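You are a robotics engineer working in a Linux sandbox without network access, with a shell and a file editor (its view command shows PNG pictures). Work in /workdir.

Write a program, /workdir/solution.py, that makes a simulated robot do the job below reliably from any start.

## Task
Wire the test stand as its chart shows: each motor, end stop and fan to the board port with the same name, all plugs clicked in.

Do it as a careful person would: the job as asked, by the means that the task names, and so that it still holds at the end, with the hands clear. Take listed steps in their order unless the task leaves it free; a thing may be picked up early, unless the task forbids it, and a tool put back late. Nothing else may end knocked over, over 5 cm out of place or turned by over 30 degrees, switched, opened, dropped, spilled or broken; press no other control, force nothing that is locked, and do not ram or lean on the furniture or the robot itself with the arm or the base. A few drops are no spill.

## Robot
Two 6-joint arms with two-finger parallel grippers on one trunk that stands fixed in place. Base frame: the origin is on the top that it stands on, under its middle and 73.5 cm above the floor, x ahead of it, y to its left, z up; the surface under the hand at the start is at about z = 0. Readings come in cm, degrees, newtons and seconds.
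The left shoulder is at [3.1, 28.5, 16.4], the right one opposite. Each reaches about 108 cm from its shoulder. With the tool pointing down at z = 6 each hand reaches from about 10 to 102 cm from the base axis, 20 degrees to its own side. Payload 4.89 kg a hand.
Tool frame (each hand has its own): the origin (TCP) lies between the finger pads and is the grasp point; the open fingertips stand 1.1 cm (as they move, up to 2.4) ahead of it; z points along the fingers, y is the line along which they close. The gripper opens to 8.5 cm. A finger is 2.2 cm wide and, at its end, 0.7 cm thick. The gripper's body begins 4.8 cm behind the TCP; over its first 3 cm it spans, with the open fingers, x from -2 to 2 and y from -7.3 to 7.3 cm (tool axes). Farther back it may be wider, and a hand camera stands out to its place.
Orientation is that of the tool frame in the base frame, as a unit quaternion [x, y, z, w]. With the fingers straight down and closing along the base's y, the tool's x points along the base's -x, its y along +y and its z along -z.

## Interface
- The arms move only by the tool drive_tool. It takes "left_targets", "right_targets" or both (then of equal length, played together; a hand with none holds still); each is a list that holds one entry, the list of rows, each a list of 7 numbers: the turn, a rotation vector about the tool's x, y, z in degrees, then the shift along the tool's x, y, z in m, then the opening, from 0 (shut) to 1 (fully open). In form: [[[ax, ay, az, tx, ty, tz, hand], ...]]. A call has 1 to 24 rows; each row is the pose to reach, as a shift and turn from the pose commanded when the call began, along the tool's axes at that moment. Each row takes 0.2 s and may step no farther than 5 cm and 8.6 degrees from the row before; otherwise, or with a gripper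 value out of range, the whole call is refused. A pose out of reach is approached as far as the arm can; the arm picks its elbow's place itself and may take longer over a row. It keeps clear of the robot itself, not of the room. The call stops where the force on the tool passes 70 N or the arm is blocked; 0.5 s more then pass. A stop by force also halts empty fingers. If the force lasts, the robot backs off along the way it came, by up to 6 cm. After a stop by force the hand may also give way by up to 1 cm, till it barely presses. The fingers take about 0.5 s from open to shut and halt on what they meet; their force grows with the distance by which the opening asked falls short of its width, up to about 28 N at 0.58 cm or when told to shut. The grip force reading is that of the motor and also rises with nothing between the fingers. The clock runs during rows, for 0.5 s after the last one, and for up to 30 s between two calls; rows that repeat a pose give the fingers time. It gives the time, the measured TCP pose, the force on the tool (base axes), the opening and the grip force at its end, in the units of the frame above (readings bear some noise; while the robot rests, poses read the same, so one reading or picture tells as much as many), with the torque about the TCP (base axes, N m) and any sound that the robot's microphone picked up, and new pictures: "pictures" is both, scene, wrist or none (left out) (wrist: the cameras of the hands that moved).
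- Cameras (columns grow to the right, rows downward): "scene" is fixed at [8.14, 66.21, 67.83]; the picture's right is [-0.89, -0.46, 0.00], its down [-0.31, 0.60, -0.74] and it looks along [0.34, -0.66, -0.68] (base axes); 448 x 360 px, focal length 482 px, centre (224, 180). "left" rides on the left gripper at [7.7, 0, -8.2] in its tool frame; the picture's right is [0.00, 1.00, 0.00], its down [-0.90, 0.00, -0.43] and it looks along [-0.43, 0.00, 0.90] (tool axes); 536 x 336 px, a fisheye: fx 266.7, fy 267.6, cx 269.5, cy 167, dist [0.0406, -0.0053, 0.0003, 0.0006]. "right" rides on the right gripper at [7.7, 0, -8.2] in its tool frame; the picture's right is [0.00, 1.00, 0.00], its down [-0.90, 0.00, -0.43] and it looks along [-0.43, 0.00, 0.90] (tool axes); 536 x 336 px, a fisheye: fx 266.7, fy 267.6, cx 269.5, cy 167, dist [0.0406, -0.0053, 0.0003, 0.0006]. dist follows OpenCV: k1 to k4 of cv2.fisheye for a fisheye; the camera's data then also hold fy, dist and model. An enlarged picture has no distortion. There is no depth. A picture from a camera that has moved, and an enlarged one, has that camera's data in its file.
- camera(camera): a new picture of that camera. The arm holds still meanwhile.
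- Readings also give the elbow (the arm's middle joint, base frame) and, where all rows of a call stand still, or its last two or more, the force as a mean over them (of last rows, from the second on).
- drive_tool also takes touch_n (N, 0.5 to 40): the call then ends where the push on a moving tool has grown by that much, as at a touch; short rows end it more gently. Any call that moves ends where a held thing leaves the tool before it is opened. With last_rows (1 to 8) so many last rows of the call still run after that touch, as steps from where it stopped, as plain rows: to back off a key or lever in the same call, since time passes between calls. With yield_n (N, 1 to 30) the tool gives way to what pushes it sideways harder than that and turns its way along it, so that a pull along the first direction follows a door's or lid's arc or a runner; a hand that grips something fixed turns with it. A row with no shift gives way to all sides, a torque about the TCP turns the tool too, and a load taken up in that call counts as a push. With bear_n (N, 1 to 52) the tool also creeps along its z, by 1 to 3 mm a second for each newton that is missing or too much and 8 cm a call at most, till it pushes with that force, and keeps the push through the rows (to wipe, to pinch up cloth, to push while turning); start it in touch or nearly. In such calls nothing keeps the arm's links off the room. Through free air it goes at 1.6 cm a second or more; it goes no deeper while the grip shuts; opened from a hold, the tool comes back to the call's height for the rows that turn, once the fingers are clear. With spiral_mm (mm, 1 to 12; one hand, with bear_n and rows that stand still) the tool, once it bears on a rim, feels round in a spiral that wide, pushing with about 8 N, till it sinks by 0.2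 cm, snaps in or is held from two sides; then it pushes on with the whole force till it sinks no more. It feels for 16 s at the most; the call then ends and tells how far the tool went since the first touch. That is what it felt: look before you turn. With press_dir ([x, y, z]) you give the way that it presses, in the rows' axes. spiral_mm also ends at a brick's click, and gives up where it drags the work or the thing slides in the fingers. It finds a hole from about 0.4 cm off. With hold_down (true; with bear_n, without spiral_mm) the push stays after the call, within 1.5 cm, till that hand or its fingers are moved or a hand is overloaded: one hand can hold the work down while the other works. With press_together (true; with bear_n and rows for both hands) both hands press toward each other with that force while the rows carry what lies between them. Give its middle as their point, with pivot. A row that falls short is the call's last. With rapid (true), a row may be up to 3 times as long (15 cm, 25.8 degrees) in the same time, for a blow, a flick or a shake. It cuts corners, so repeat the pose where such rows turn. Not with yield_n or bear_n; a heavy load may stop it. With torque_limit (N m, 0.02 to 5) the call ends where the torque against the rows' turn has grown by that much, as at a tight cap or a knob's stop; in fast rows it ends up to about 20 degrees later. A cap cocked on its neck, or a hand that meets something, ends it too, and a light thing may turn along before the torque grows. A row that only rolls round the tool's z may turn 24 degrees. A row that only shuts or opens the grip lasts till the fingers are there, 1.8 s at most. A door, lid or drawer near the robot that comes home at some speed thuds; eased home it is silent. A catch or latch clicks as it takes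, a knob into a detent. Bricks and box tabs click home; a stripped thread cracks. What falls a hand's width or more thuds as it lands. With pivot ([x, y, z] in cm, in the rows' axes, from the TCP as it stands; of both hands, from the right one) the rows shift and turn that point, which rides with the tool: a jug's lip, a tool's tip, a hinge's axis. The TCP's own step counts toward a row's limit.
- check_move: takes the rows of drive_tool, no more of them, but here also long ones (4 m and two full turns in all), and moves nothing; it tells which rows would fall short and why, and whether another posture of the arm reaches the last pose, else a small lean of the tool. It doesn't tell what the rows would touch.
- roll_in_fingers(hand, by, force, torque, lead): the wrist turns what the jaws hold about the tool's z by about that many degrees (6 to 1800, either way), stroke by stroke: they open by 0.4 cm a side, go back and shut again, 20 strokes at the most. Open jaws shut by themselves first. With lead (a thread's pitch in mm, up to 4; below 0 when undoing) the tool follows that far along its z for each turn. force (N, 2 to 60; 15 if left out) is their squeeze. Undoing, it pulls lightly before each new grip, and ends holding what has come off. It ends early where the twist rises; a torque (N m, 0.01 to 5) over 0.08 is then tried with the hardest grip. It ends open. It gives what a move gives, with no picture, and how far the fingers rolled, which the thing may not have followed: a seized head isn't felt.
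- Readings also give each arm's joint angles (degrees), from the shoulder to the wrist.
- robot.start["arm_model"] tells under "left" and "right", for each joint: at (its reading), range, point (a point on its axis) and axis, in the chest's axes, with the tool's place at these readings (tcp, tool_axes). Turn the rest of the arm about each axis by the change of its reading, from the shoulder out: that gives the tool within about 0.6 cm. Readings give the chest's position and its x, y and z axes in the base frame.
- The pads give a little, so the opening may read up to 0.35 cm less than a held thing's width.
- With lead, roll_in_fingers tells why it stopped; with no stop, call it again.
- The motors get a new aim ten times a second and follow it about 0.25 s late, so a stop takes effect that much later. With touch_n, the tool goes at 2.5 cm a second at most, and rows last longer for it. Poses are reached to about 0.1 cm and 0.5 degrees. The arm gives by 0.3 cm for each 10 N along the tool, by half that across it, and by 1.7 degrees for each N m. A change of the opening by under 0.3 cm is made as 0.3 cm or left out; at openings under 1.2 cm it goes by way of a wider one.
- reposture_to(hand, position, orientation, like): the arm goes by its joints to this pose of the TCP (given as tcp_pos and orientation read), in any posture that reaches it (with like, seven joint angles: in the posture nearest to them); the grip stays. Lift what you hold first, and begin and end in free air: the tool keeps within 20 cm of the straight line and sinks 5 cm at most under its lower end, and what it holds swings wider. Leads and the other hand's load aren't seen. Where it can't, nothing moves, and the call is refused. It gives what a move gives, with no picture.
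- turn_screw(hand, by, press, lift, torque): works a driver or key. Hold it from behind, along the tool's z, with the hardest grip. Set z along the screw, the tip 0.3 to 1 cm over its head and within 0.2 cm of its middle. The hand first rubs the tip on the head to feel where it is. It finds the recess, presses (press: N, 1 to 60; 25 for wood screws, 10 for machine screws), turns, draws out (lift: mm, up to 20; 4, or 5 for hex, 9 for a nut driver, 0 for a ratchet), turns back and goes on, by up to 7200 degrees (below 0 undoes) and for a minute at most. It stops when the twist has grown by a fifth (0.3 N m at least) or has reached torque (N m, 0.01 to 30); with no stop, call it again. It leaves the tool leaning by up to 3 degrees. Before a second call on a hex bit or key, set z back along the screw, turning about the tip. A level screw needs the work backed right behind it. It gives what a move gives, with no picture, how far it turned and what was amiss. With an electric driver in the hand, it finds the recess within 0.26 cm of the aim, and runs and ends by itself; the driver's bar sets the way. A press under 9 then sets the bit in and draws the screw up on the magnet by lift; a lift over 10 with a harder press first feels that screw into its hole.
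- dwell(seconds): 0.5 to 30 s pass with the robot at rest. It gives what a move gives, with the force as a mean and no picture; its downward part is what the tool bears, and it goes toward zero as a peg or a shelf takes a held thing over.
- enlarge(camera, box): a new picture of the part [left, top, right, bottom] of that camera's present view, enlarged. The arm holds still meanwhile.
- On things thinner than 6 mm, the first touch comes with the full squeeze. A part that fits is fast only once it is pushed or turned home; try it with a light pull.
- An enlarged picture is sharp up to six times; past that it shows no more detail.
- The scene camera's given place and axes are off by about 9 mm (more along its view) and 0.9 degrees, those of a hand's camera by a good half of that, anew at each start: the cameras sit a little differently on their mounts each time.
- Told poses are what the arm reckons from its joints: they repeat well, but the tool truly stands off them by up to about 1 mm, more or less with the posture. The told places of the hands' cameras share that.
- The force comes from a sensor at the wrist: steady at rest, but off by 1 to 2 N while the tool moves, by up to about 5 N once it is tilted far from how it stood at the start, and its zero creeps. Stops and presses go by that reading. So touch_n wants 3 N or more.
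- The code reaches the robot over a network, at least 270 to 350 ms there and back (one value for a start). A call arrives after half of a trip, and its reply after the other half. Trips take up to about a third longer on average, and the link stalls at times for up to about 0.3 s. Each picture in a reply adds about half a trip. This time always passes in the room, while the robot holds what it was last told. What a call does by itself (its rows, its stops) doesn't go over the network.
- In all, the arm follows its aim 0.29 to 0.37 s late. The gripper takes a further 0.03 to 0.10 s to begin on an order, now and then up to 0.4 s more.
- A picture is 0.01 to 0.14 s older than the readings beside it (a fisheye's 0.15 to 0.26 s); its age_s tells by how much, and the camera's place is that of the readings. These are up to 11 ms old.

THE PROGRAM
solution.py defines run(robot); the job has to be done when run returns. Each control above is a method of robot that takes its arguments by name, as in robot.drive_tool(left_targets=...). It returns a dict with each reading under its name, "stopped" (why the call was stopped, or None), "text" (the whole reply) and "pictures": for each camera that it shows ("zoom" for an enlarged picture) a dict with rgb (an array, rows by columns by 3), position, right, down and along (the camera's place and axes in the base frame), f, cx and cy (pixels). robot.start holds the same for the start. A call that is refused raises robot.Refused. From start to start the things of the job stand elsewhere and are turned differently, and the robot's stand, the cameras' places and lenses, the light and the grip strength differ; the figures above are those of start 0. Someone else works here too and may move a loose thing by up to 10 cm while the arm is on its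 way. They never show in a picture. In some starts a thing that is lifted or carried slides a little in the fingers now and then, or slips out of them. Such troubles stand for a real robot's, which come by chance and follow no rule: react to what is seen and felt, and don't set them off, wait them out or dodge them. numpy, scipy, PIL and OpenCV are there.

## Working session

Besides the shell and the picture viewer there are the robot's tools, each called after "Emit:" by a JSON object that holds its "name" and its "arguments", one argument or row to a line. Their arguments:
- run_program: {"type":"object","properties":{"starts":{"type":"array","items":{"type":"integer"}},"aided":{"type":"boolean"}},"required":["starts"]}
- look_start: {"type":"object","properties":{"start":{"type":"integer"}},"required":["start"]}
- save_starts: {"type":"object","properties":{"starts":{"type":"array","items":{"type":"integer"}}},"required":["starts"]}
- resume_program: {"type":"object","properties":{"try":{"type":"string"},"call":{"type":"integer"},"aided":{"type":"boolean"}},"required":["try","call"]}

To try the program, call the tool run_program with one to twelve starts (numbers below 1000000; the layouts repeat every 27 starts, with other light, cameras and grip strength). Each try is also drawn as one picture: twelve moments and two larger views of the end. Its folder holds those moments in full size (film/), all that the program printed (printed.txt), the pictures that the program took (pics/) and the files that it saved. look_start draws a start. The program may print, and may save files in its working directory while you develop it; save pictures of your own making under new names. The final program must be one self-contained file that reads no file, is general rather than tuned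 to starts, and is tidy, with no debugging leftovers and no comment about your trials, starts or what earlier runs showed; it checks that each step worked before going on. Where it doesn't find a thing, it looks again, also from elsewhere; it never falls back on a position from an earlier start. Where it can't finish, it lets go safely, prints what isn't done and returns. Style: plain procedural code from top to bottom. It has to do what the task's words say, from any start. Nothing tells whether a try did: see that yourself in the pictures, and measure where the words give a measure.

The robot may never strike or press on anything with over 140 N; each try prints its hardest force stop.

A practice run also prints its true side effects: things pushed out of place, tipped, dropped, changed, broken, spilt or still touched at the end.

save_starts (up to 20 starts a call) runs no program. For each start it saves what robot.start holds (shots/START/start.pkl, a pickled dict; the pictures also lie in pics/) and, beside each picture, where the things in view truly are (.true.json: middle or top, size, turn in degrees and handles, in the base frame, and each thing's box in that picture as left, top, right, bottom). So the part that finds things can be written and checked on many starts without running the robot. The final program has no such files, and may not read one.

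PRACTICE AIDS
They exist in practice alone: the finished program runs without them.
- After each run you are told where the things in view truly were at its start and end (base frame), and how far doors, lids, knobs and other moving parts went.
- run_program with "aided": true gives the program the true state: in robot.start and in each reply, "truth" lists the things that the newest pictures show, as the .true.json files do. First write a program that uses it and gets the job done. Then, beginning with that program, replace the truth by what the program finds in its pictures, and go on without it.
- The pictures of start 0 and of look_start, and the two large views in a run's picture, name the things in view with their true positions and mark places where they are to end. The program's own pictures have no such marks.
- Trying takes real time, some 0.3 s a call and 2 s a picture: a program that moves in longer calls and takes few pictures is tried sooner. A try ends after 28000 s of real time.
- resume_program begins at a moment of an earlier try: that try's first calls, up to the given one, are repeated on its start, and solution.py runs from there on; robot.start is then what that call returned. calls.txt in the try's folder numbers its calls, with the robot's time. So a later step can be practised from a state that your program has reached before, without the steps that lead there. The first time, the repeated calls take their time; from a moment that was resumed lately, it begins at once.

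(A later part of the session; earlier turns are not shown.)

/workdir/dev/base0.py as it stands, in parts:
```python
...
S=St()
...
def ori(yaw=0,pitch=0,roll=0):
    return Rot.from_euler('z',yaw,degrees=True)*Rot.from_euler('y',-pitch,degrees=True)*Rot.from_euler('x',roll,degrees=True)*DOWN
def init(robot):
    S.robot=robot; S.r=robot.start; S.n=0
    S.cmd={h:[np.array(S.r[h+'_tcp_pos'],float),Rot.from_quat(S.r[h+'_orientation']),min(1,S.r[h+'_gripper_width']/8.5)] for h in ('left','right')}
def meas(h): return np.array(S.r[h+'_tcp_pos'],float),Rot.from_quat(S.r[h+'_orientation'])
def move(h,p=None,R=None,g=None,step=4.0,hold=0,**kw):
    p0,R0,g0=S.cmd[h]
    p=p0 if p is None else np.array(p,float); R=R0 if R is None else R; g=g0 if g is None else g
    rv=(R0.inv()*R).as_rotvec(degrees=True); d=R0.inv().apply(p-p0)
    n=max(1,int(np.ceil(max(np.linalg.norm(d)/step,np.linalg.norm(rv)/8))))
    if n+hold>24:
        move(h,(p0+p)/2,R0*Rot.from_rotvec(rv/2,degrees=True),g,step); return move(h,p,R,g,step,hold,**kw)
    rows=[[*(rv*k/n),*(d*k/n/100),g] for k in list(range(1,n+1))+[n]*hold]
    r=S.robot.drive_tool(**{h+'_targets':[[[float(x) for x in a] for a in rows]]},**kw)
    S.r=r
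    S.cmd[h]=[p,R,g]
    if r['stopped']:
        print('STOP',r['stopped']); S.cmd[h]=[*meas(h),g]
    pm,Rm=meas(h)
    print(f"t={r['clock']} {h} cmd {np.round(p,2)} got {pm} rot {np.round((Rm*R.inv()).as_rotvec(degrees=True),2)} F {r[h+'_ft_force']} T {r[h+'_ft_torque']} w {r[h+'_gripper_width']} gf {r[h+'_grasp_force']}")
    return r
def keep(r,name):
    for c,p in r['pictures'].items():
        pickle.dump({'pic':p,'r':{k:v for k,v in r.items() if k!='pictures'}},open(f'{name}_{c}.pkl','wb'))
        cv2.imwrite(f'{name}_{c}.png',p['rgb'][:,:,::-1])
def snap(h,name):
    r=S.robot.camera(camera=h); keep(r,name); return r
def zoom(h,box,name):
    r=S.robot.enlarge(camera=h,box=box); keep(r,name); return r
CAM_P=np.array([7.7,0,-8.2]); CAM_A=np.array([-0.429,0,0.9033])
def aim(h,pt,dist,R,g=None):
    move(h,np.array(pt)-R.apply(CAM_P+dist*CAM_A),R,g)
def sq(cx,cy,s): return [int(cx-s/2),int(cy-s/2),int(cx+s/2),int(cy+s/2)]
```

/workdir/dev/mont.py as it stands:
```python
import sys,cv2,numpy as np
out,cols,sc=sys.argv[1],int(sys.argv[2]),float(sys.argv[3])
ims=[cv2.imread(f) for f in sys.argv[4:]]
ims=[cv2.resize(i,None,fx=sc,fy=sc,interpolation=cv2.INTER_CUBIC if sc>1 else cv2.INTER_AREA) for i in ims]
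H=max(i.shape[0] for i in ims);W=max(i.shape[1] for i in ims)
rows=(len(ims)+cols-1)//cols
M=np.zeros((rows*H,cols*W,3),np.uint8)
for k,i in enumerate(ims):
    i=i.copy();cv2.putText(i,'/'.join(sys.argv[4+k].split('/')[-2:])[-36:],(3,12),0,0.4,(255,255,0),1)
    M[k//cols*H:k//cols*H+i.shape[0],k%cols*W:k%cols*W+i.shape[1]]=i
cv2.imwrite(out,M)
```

```bash
cd /workdir/runs/006_start0; head -24 printed.txt; python3 ../../dev/mont.py ../../v/a.png 4 0.85 pre_zoom.png side0_zoom.png got_zoom.png side1_zoom.png near_zoom.png side2_zoom.png nearer_zoom.png side3_zoom.png in_zoom.png side4_zoom.png out_zoom.png side5_zoom.png
```

```text
t=2.2 right cmd [ 35. -38.  32.] got [ 35.01 -37.97  31.95] rot [ 0.23 -0.11  0.  ] F [0.4, 0.1, 0.6] T [-0.03, 0.07, 0.01] w 8.51 gf 0.1
t=5.8 left cmd [22. -5. 10.] got [21.93 -4.96 10.03] rot [ 0.23 -0.11  0.11] F [-0.2, -0.1, 0.5] T [0.03, -0.02, 0.0] w 8.51 gf 0.1
t=7.2 left cmd [22.  -5.   3.2] got [21.97 -4.99  3.26] rot [0.11 0.   0.11] F [-0.5, 0.0, 0.4] T [0.01, -0.05, -0.01] w 1.44 gf 0.1
STOP stopped in row 7 (left hand): the force on the tool changed by as much as was asked; the commanded pose now lies on the row's line, as far along as the tool got
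t=9.4 left cmd [22.  -5.   1.8] got [21.99 -5.01  2.71] rot [ 0.11 -0.11  0.11] F [-0.6, 0.4, 1.4] T [-0.02, -0.07, -0.01] w 1.44 gf 0.0
t=10.5 left cmd [22. -5.  4.] got [21.96 -4.99  3.93] rot [0. 0. 0.] F [-0.3, 0.3, -0.1] T [-0.03, -0.03, -0.01] w 1.44 gf 0.1
t=12.4 left cmd [22.  -5.   3.2] got [21.93 -4.97  3.16] rot [0. 0. 0.] F [-0.8, 0.1, 0.1] T [-0.02, -0.11, 0.0] w 2.93 gf 0.0
STOP stopped in row 8 (left hand): the force on the tool changed by as much as was asked; the commanded pose now lies on the row's line, as far along as the tool got
t=14.8 left cmd [22.  -5.   1.8] got [21.96 -5.    2.32] rot [0. 0. 0.] F [-0.5, 0.2, 0.6] T [-0.07, -0.07, 0.0] w 2.93 gf 0.1
t=16.0 left cmd [22. -5.  4.] got [21.98 -4.98  3.98] rot [-0.11 -0.   -0.  ] F [-0.7, -0.1, -0.4] T [0.01, -0.09, -0.03] w 2.96 gf 0.0
t=17.4 left cmd [22. -5.  4.] got [22.04 -5.01  4.01] rot [-0.01  0.07  0.11] F [-0.3, 0.5, 0.5] T [-0.06, -0.04, -0.03] w 1.44 gf 0.1
t=18.5 left cmd [22.  -5.   3.2] got [22.01 -4.93  3.18] rot [-0.01  0.07  0.11] F [-0.2, 0.7, 0.8] T [-0.11, -0.02, -0.03] w 1.44 gf 0.1
STOP stopped in row 7 (left hand): the force on the tool changed by as much as was asked; the commanded pose now lies on the row's line, as far along as the tool got
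t=20.7 left cmd [22.  -5.   1.8] got [22.01 -4.96  2.6 ] rot [0.1  0.07 0.13] F [0.2, 0.6, 1.2] T [-0.07, 0.03, -0.02] w 1.44 gf 0.0
t=22.1 left cmd [22. -5.  8.] got [22.04 -4.99  7.97] rot [-0.11 -0.   -0.01] F [0.0, 0.6, 0.0] T [-0.07, -0.02, -0.04] w 1.44 gf 0.2
t=23.8 left cmd [33.89  0.54  6.7 ] got [33.86  0.52  6.64] rot [-0.12  0.06 -0.48] F [-0.6, 0.1, 0.6] T [-0.02, -0.08, 0.0] w 2.62 gf 0.0
t=26.8 right cmd [ 32.44 -13.53  13.53] got [ 32.43 -13.49  13.53] rot [0.12 0.12 0.06] F [-0.1, 0.5, 0.2] T [-0.1, -0.03, -0.01] w 8.51 gf 0.0
t=28.2 left cmd [33.89  0.54  2.7 ] got [33.94  0.48  2.64] rot [-0.12 -0.06 -0.48] F [-0.5, 0.4, 0.7] T [-0.05, -0.04, 0.0] w 2.62 gf 0.0
t=31.1 left cmd [33.89  0.54  2.7 ] got [33.94  0.48  2.65] rot [-0.12 -0.06 -0.48] F [-0.4, 0.6, 0.8] T [-0.08, -0.03, -0.02] w 1.41 gf 28.2
t=33.2 left cmd [33.89  0.54  5.7 ] got [33.93  0.48  5.66] rot [-0.12 -0.06 -0.48] F [-0.7, 0.7, -0.4] T [-0.1, -0.12, -0.05] w 1.41 gf 28.0
t=35.0 left cmd [39.23 -0.46  5.04] got [39.22 -0.58  4.94] rot [-0.42 -0.06 -0.29] F [-0.7, 0.6, 0.3] T [-0.1, -0.08, -0.03] w 1.41 gf 27.1
t=37.5 left cmd [40.43 -0.46  5.04] got [40.42 -0.55  4.95] rot [-0.31 -0.06 -0.27] F [-0.4, 0.5, 0.4] T [-0.07, -0.01, -0.03] w 1.41 gf 28.3
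t=40.0 left cmd [40.58 -0.46  5.04] got [40.6  -0.58  4.93] rot [-0.31 -0.06 -0.27] F [-0.8, 0.6, 0.5] T [-0.08, -0.07, -0.05] w 1.41 gf 28.4
[]
```

View /workdir/v/a.png

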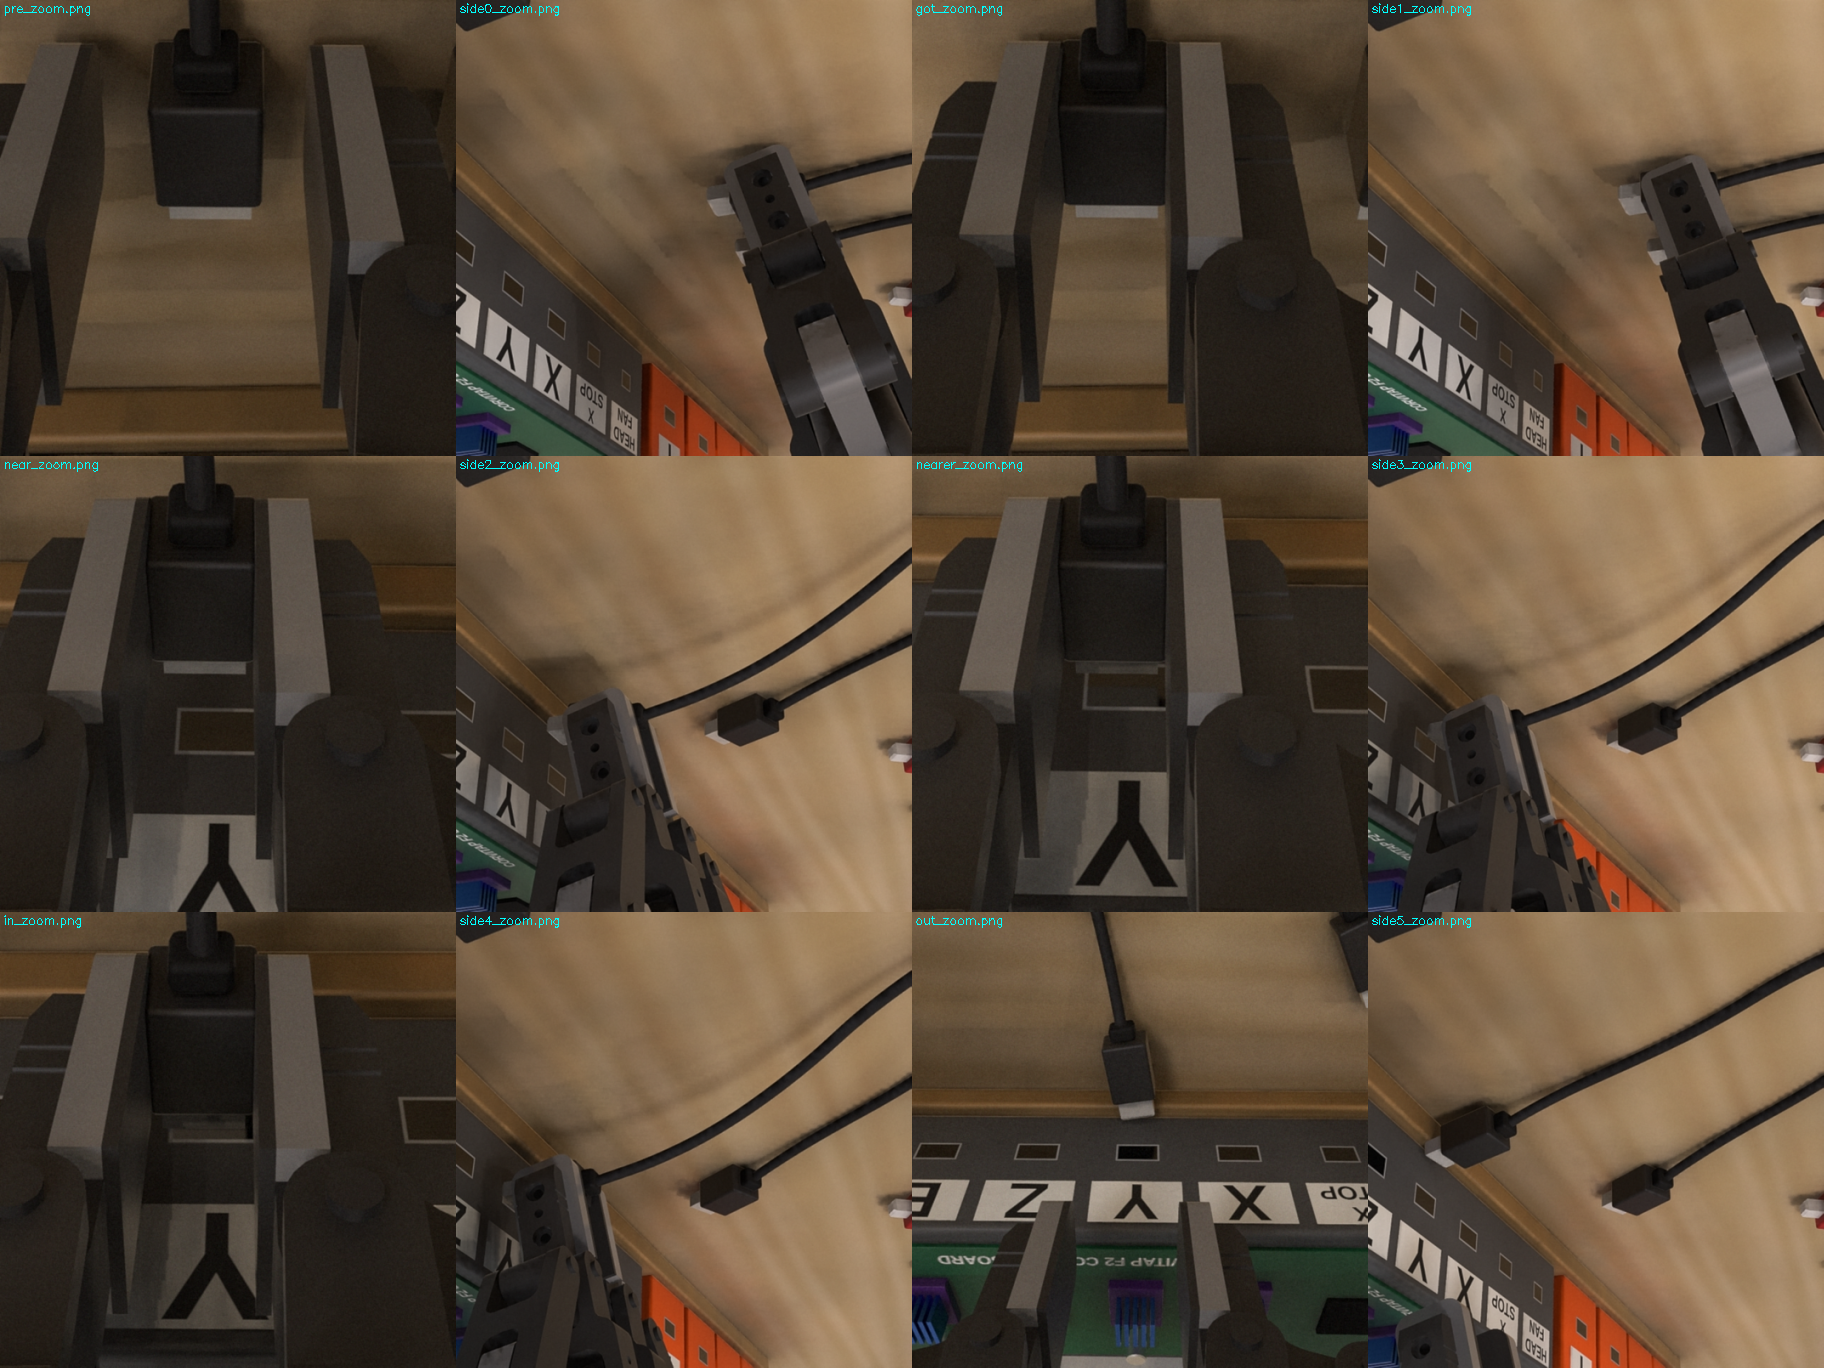

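```bash
cd /workdir; cat >> dev/base0.py <<'EOF'
def rel(h,d,**kw):
    return move(h,S.cmd[h][0]+d,**kw)
def settle(h,p,R,n=2):
    for k in range(n):
        pm,Rm=meas(h)
        if np.linalg.norm(pm-p)<0.02: break
        move(h,S.cmd[h][0]+p-pm,R*Rm.inv()*S.cmd[h][1],hold=1)
EOF
sed -i 's/^    print(f"t=/    if not getattr(S,"quiet",0): print(f"t=/; s/print(.STOP.,r\[.stopped.\]); //' dev/base0.py
cat dev/base0.py > solution.py; cat >> solution.py <<'EOF'
def run(robot):
    init(robot); S.quiet=1
    move('right',[35,-38,32],ori())
    R=ori(-3,15); c=np.array([34.9,0.5,0.6]); ax=Rot.from_euler('z',-3,degrees=True).apply([1,0,0])
    tip=c-0.45*ax+[0,0,-0.6+0.15+0.285]
    p=tip-R.apply([0,0,2.35])
    move('left',p+[0,0,4],R,g=2.6/8.5)
    move('left',p)
    move('left',g=0,hold=3)
    zg=meas('left')[0][2]; print('grasp',meas('left')[0])
    rel('left',[0,0,3])
    R=ori(0,15)
    p0=np.array([40.3,-0.40,zg+2.4])
    move('left',p0,R,hold=1)
    for k,(dy,dz) in enumerate([(a,0) for a in np.arange(-.2,.21,.05)]+[(0,a) for a in np.arange(-.2,.21,.05)]):
        p=p0+[0,dy,dz]
        move('left',p,R,hold=1); settle('left',p,R)
        a=meas('left')[0]
        if abs(dy)+abs(dz)<.01: zoom('left',sq(269,240,110),f'z{k}')
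        r=rel('left',[1.6,0,0],step=0.1,touch_n=4)
        print(f'{dy:.2f} {dz:.2f}',a,'->',meas('left')[0],r['left_ft_force'],[l for l in r['text'].split('\n') if 'sound' in l or 'click' in l])
        move('left',p,R)
EOF
```

```text
(no output)
```

Emit:
{"name": "run_program", "arguments": {
  "starts": [0]
}}

```text
start 0: the program ran to its end; ended at 153 s after 98 calls; force stops 0; side effects: ts plug2b is still touched; picture: runs/007_start0/film.png
truly, at the start (base frame, cm): red fan lead middle [21.6, 14.7, 0.4]; red lead plug middle [30.6, 10.9, 0.6], turned -123.0 degrees; red lead plug middle [28.2, 8.0, 0.6], turned -124.0 degrees; yellow end stop lead middle [22.9, -19.2, 0.2]; yellow lead plug middle [32.8, -19.9, 0.6], turned -99.0 degrees; yellow lead plug middle [31.2, -23.0, 0.6], turned -101.0 degrees; black motor lead middle [25.6, 2.9, 0.2]; black lead plug middle [35.1, 4.3, 0.6], turned -93.0 degrees; black lead plug middle [34.9, 0.5, 0.6], turned -93.0 degrees; black motor lead middle [17.9, 25.9, 0.2]; black lead plug middle [27.4, 27.6, 0.6], turned -91.0 degrees; black lead plug middle [27.3, 23.8, 0.6], turned -91.0 degrees; black motor lead middle [29.6, -13.3, 0.4]; black lead plug middle [38.6, -11.1, 0.6], turned -84.0 degrees; black lead plug middle [39.0, -14.9, 0.6], turned -84.0 degrees; black motor lead middle [23.1, -27.8, 0.2]
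truly, at the end (base frame, cm): red fan lead middle [21.6, 14.7, 0.4]; red lead plug middle [30.6, 10.9, 0.6], turned -123.0 degrees; red lead plug middle [28.2, 8.0, 0.6], turned -124.0 degrees; yellow end stop lead middle [22.9, -19.2, 0.2]; yellow lead plug middle [32.8, -19.9, 0.6], turned -99.0 degrees; yellow lead plug middle [31.2, -23.0, 0.6], turned -101.0 degrees; black motor lead middle [31.3, 0.4, 1.1]; black lead plug middle [38.7, 7.0, 0.6], turned -62.0 degrees; black lead plug middle [41.3, -0.4, 3.3], turned -91.0 degrees; black motor lead middle [17.9, 25.9, 0.2]; black lead plug middle [27.4, 27.6, 0.6], turned -91.0 degrees; black lead plug middle [27.3, 23.8, 0.6], turned -91.0 degrees; black motor lead middle [29.6, -13.3, 0.4]; black lead plug middle [38.6, -11.1, 0.6], turned -84.0 degrees; black lead plug middle [39.0, -14.9, 0.6], turned -84.0 degrees; black motor lead middle [23.1, -27.8, 0.2]
grasp [33.83  0.53  2.8 ]
-0.20 0.00 [40.28 -0.62  5.18] -> [40.8  -0.58  5.14] [-1.2, 0.3, 0.6] []
-0.15 0.00 [40.33 -0.54  5.21] -> [40.81 -0.53  5.09] [-0.6, -0.2, -1.7] []
-0.10 0.00 [40.33 -0.51  5.18] -> [40.81 -0.5   5.14] [-0.7, 0.1, 0.3] []
-0.05 0.00 [40.34 -0.48  5.14] -> [40.88 -0.45  5.13] [-0.5, 0.2, 0.3] []
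-0.00 0.00 [40.28 -0.42  5.22] -> [40.91 -0.37  5.13] [-0.2, 0.5, 0.3] []
0.05 0.00 [40.31 -0.4   5.23] -> [40.74 -0.39  5.14] [-0.1, 0.1, -2.3] []
0.10 0.00 [40.39 -0.27  5.19] -> [40.87 -0.33  5.14] [-0.2, -0.1, 0.1] []
0.15 0.00 [40.3  -0.29  5.18] -> [40.85 -0.25  5.11] [-0.8, 0.5, -0.1] []
0.20 0.00 [40.27 -0.22  5.21] -> [40.84 -0.25  5.13] [-0.9, -0.4, -0.3] []
0.00 -0.20 [40.38 -0.36  4.97] -> [40.74 -0.37  5.09] [-0.1, 0.6, 2.8] []
0.00 -0.15 [40.31 -0.43  5.04] -> [40.77 -0.4   5.09] [-0.2, 0.4, 2.9] []
0.00 -0.10 [40.28 -0.39  5.08] -> [40.76 -0.4   5.11] [-0.7, 0.1, 0.8] []
0.00 -0.05 [40.27 -0.43  5.2 ] -> [40.86 -0.37  5.1 ] [0.0, -0.1, 0.0] []
0.00 -0.00 [40.38 -0.38  5.2 ] -> [40.91 -0.42  5.13] [-0.6, -0.4, -0.1] []
0.00 0.05 [40.29 -0.38  5.32] -> [40.89 -0.47  5.22] [-0.9, 0.8, 0.2] []
0.00 0.10 [40.31 -0.42  5.36] -> [40.91 -0.38  5.24] [-1.4, 0.3, -0.4] []
0.00 0.15 [40.31 -0.45  5.4 ] -> [40.9  -0.51  5.32] [-0.4, 0.1, -2.4] []
0.00 0.20 [40.3  -0.43  5.46] -> [40.73 -0.49  5.4 ] [0.0, 1.0, -0.9] []
```

```bash
cd /workdir; cat dev/base0.py > solution.py; cat >> solution.py <<'EOF'
def extra(r): return {k:v for k,v in r.items() if not any(a in k for a in ('left','right','chest','text','pictures','clock'))}
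def run(robot):
    init(robot); S.quiet=1
    move('right',[35,-38,32],ori())
    R=ori(-3,15); c=np.array([34.9,0.5,0.6]); ax=Rot.from_euler('z',-3,degrees=True).apply([1,0,0])
    tip=c-0.45*ax+[0,0,-0.6+0.15+0.285]
    p=tip-R.apply([0,0,2.35])
    move('left',p+[0,0,4],R,g=2.6/8.5)
    move('left',p)
    move('left',g=0,hold=3)
    zg=meas('left')[0][2]; print('grasp',meas('left')[0])
    rel('left',[0,0,3])
    R=ori(0,15)
    p0=np.array([40.3,-0.42,zg+2.35])
    move('left',p0,R,hold=1); settle('left',p0,R)
    aim('right',[40,-1,2],26,ori(85,35))
    zoom('left',sq(269,240,110),'near'); zoom('right',sq(269,167,90),'side2')
    for k in range(16):
        r=rel('left',[.15,0,0],hold=2)
        print(S.cmd['left'][0].round(2),r['left_tcp_pos'],r['left_mean force'],r['left_ft_torque'],extra(r))
        if abs(r['left_ft_force'][0])>35: break
    zoom('left',sq(269,240,110),'in'); zoom('right',sq(269,167,90),'side4')
    for k in range(8):
        r=rel('left',[-.15,0,0],hold=2)
        print(S.cmd['left'][0].round(2),r['left_tcp_pos'],r['left_mean force'],r['left_ft_torque'],extra(r))
        if r['left_ft_force'][0]>2: break
    move('left',g=2.4/8.5,hold=2)
    rel('left',[-1,0,5])
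    zoom('left',sq(269,167,200),'out'); zoom('right',sq(269,167,90),'side5')
    aim('left',[42,-.5,3],19,ori(0,-10))
    zoom('left',sq(269,167,110),'top')
    move('left',[35,0,22],ori(0,-20))
    snap('left','all')
EOF
```

```text
(no output)
```

Emit:
{"name": "run_program", "arguments": {
  "starts": [0]
}}

```text
start 0: the program ran to its end; ended at 67 s after 45 calls; force stops 0; side effects: none; picture: runs/008_start0/film.png
truly, at the start (base frame, cm): red fan lead middle [21.6, 14.7, 0.4]; red lead plug middle [30.6, 10.9, 0.6], turned -123.0 degrees; red lead plug middle [28.2, 8.0, 0.6], turned -124.0 degrees; yellow end stop lead middle [22.9, -19.2, 0.2]; yellow lead plug middle [32.8, -19.9, 0.6], turned -99.0 degrees; yellow lead plug middle [31.2, -23.0, 0.6], turned -101.0 degrees; black motor lead middle [25.6, 2.9, 0.2]; black lead plug middle [35.1, 4.3, 0.6], turned -93.0 degrees; black lead plug middle [34.9, 0.5, 0.6], turned -93.0 degrees; black motor lead middle [17.9, 25.9, 0.2]; black lead plug middle [27.4, 27.6, 0.6], turned -91.0 degrees; black lead plug middle [27.3, 23.8, 0.6], turned -91.0 degrees; black motor lead middle [29.6, -13.3, 0.4]; black lead plug middle [38.6, -11.1, 0.6], turned -84.0 degrees; black lead plug middle [39.0, -14.9, 0.6], turned -84.0 degrees; black motor lead middle [23.1, -27.8, 0.2]
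truly, at the end (base frame, cm): red fan lead middle [21.6, 14.7, 0.4]; red lead plug middle [30.6, 10.9, 0.6], turned -123.0 degrees; red lead plug middle [28.2, 8.0, 0.6], turned -124.0 degrees; yellow end stop lead middle [22.9, -19.2, 0.2]; yellow lead plug middle [32.8, -19.9, 0.6], turned -99.0 degrees; yellow lead plug middle [31.2, -23.0, 0.6], turned -101.0 degrees; black motor lead middle [32.2, -0.8, 0.9]; black lead plug middle [38.1, 6.6, 0.6], turned -57.0 degrees; black lead plug middle [42.6, -0.4, 3.0], turned -90.0 degrees; black motor lead middle [17.9, 25.9, 0.2]; black lead plug middle [27.4, 27.6, 0.6], turned -91.0 degrees; black lead plug middle [27.3, 23.8, 0.6], turned -91.0 degrees; black motor lead middle [29.6, -13.3, 0.4]; black lead plug middle [38.6, -11.1, 0.6], turned -84.0 degrees; black lead plug middle [39.0, -14.9, 0.6], turned -84.0 degrees; black motor lead middle [23.1, -27.8, 0.2]
grasp [33.83  0.53  2.8 ]
[40.49 -0.39  5.1 ] [40.44, -0.41, 5.16] [-0.3, 0.69, -0.01] [-0.13, -0.05, -0.05] {'stopped': None}
[40.64 -0.39  5.1 ] [40.58, -0.43, 5.16] [-0.53, 0.29, 0.01] [-0.04, -0.07, -0.01] {'stopped': None}
[40.79 -0.39  5.1 ] [40.76, -0.42, 5.08] [-1.15, 0.41, -0.74] [-0.06, -0.06, 0.0] {'stopped': None}
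[40.94 -0.39  5.1 ] [40.81, -0.39, 5.1] [-3.13, -0.52, 0.18] [-0.08, -0.06, -0.04] {'stopped': None}
[41.09 -0.39  5.1 ] [40.91, -0.38, 5.11] [-5.94, 0.4, 0.84] [-0.07, 0.02, -0.01] {'stopped': None}
[41.24 -0.39  5.1 ] [40.95, -0.38, 5.12] [-8.16, 0.61, 1.13] [-0.06, 0.09, -0.01] {'stopped': None}
[41.39 -0.39  5.1 ] [40.99, -0.42, 5.1] [-11.54, 2.12, 1.71] [-0.02, 0.13, 0.04] {'stopped': None}
[41.54 -0.39  5.1 ] [41.09, -0.43, 5.12] [-13.89, 1.34, 1.79] [-0.04, 0.19, 0.01] {'stopped': None}
[41.69 -0.39  5.1 ] [41.16, -0.39, 5.09] [-15.75, 0.63, 1.91] [-0.08, 0.19, -0.03] {'stopped': None}
[41.84 -0.39  5.1 ] [41.17, -0.4, 5.1] [-19.36, 3.07, 2.98] [-0.08, 0.23, 0.03] {'stopped': None}
[41.99 -0.39  5.1 ] [41.6, -0.42, 5.11] [-13.93, 1.04, 1.5] [-0.03, 0.13, 0.02] {'stopped': None, 'heard': 'snap'}
[42.14 -0.39  5.1 ] [41.61, -0.42, 5.12] [-15.42, 1.55, 2.39] [0.01, 0.11, 0.07] {'stopped': None}
[42.29 -0.39  5.1 ] [41.61, -0.42, 5.12] [-18.16, 0.45, 2.68] [-0.02, 0.14, 0.06] {'stopped': None}
[42.44 -0.39  5.1 ] [41.62, -0.42, 5.13] [-24.27, 0.69, 4.04] [0.02, 0.2, 0.08] {'stopped': None}
[42.59 -0.39  5.1 ] [41.63, -0.43, 5.13] [-27.94, 2.1, 4.9] [0.06, 0.25, 0.08] {'stopped': None}
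[42.74 -0.39  5.1 ] [41.65, -0.42, 5.13] [-30.28, 1.05, 5.2] [0.02, 0.34, 0.07] {'stopped': None}
[42.59 -0.39  5.1 ] [41.65, -0.43, 5.12] [-28.36, 2.0, 4.86] [0.05, 0.3, 0.06] {'stopped': None}
[42.44 -0.39  5.1 ] [41.64, -0.42, 5.11] [-24.18, 0.7, 3.97] [0.01, 0.23, 0.04] {'stopped': None}
[42.29 -0.39  5.1 ] [41.64, -0.43, 5.11] [-19.33, 2.75, 3.42] [0.05, 0.29, 0.03] {'stopped': None}
[42.14 -0.39  5.1 ] [41.63, -0.43, 5.1] [-14.92, 1.51, 2.61] [0.04, 0.25, 0.02] {'stopped': None}
[41.99 -0.39  5.1 ] [41.63, -0.42, 5.1] [-11.11, 0.22, 1.47] [-0.01, 0.2, 0.0] {'stopped': None}
[41.84 -0.39  5.1 ] [41.62, -0.42, 5.09] [-8.61, 1.3, 1.16] [0.02, 0.17, 0.0] {'stopped': None}
[41.69 -0.39  5.1 ] [41.6, -0.42, 5.08] [-1.85, 0.36, 0.03] [0.01, 0.01, -0.02] {'stopped': None}
[41.54 -0.39  5.1 ] [41.59, -0.42, 5.07] [3.13, -1.61, -0.5] [-0.05, -0.09, -0.06] {'stopped': None}
```

```bash
cd /workdir/runs/008_start0; python3 ../../dev/mont.py ../../v/a.png 4 0.85 near_zoom.png side2_zoom.png in_zoom.png side4_zoom.png out_zoom.png side5_zoom.png top_zoom.png all_left.png
```

```text
(no output)
```

View /workdir/v/a.png

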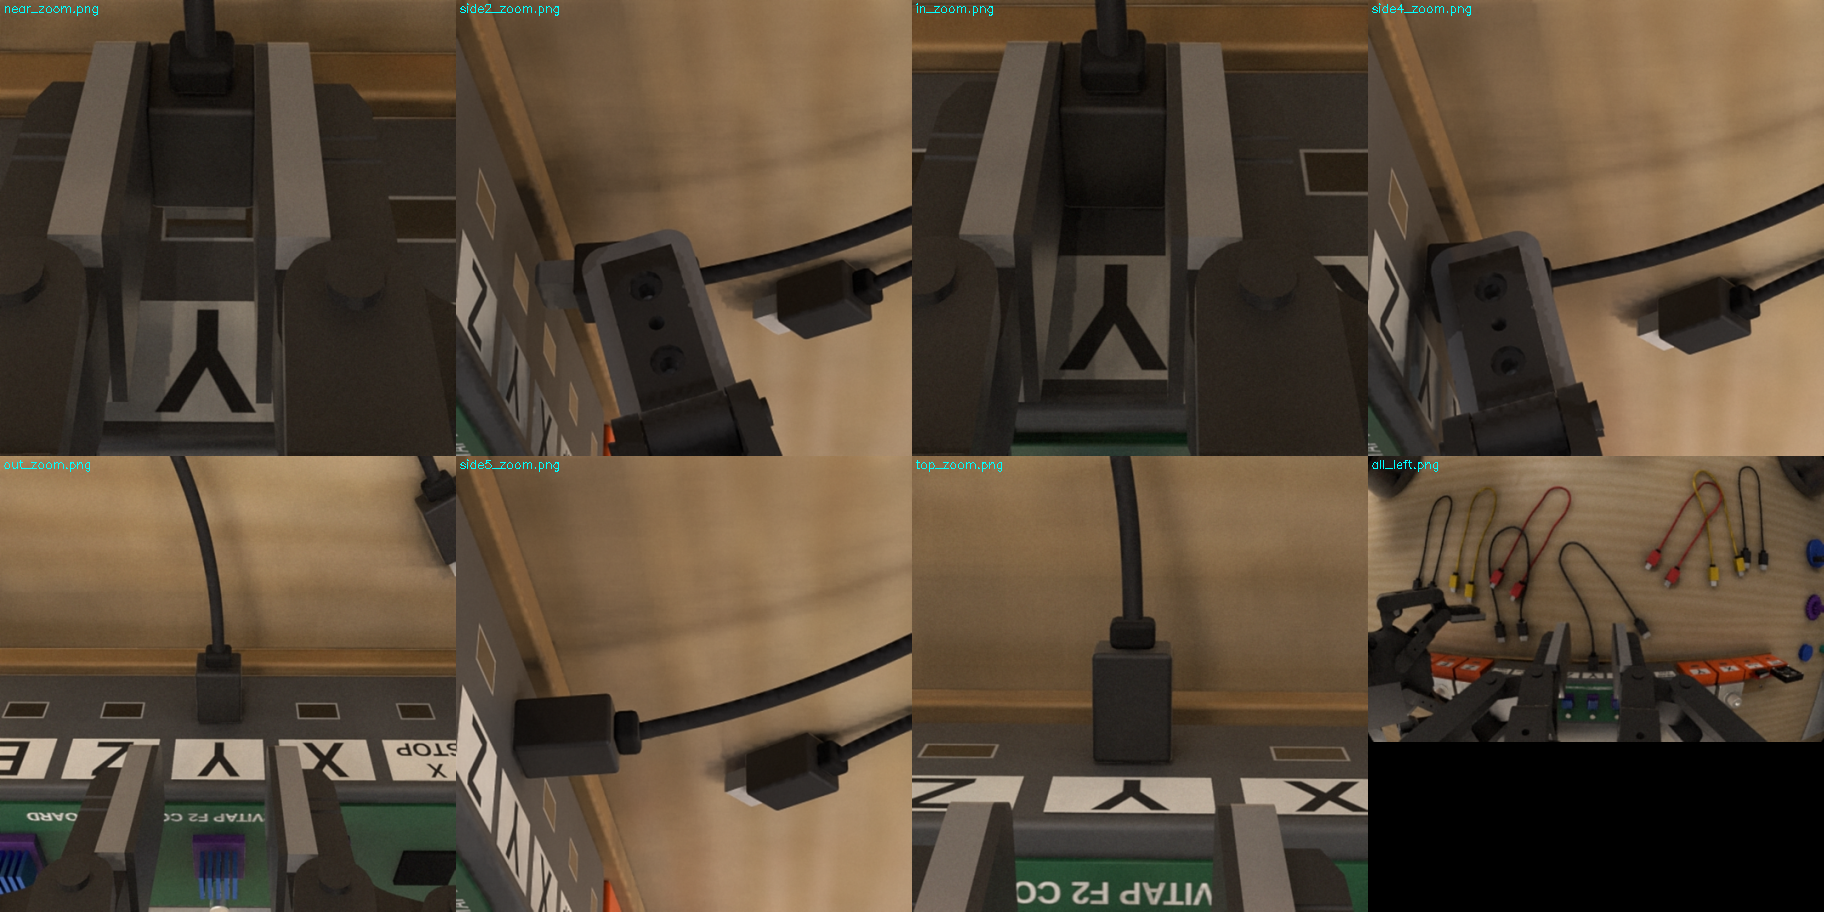

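```bash
cd /workdir; cat >> dev/base0.py <<'EOF'
def move2(T,step=4.5,**kw):
    D={}
    for h,(p,R) in T.items():
        p0,R0,g=S.cmd[h]
        D[h]=((R0.inv()*R).as_rotvec(degrees=True),R0.inv().apply(np.array(p)-p0),g)
        S.cmd[h]=[np.array(p,float),R,g]
    n=max(max(1,int(np.ceil(max(np.linalg.norm(d)/step,np.linalg.norm(rv)/8)))) for rv,d,g in D.values())
    S.r=S.robot.drive_tool(**{h+'_targets':[[[float(x) for x in [*(rv*k/n),*(d*k/n/100),g]] for k in list(range(1,n+1))+[n]]] for h,(rv,d,g) in D.items()},**kw)
    if S.r['stopped']: print(S.r['stopped'])
    return S.r
def aimp(pt,dist,R): return (np.array(pt)-R.apply(CAM_P+dist*CAM_A),R)
EOF
cat dev/base0.py > solution.py; cat >> solution.py <<'EOF'
def run(robot):
    init(robot); S.quiet=1
    yc=(robot.start['left_tcp_pos'][1]+robot.start['right_tcp_pos'][1])/2
    H={'left':1,'right':-1}
    keep(move2({h:([37,yc+20*s,38],ori(0,-10)) for h,s in H.items()},pictures='wrist'),'o')
    for h in H:
        zoom(h,[69,0,279,210],'oa'+h); zoom(h,[259,0,469,210],'ob'+h)
    for k,(yaw,pitch,roll,y) in enumerate([(0,30,0,18),(-25,25,0,14),(20,25,0,24),(0,10,-22,16)]):
        move2({h:aimp([45,yc+y*s,3.5],24,ori(yaw*s,pitch,roll*s)) for h,s in H.items()})
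        for h in H: zoom(h,sq(269,150,220),f's{k}'+h)
EOF
```

```text
(no output)
```

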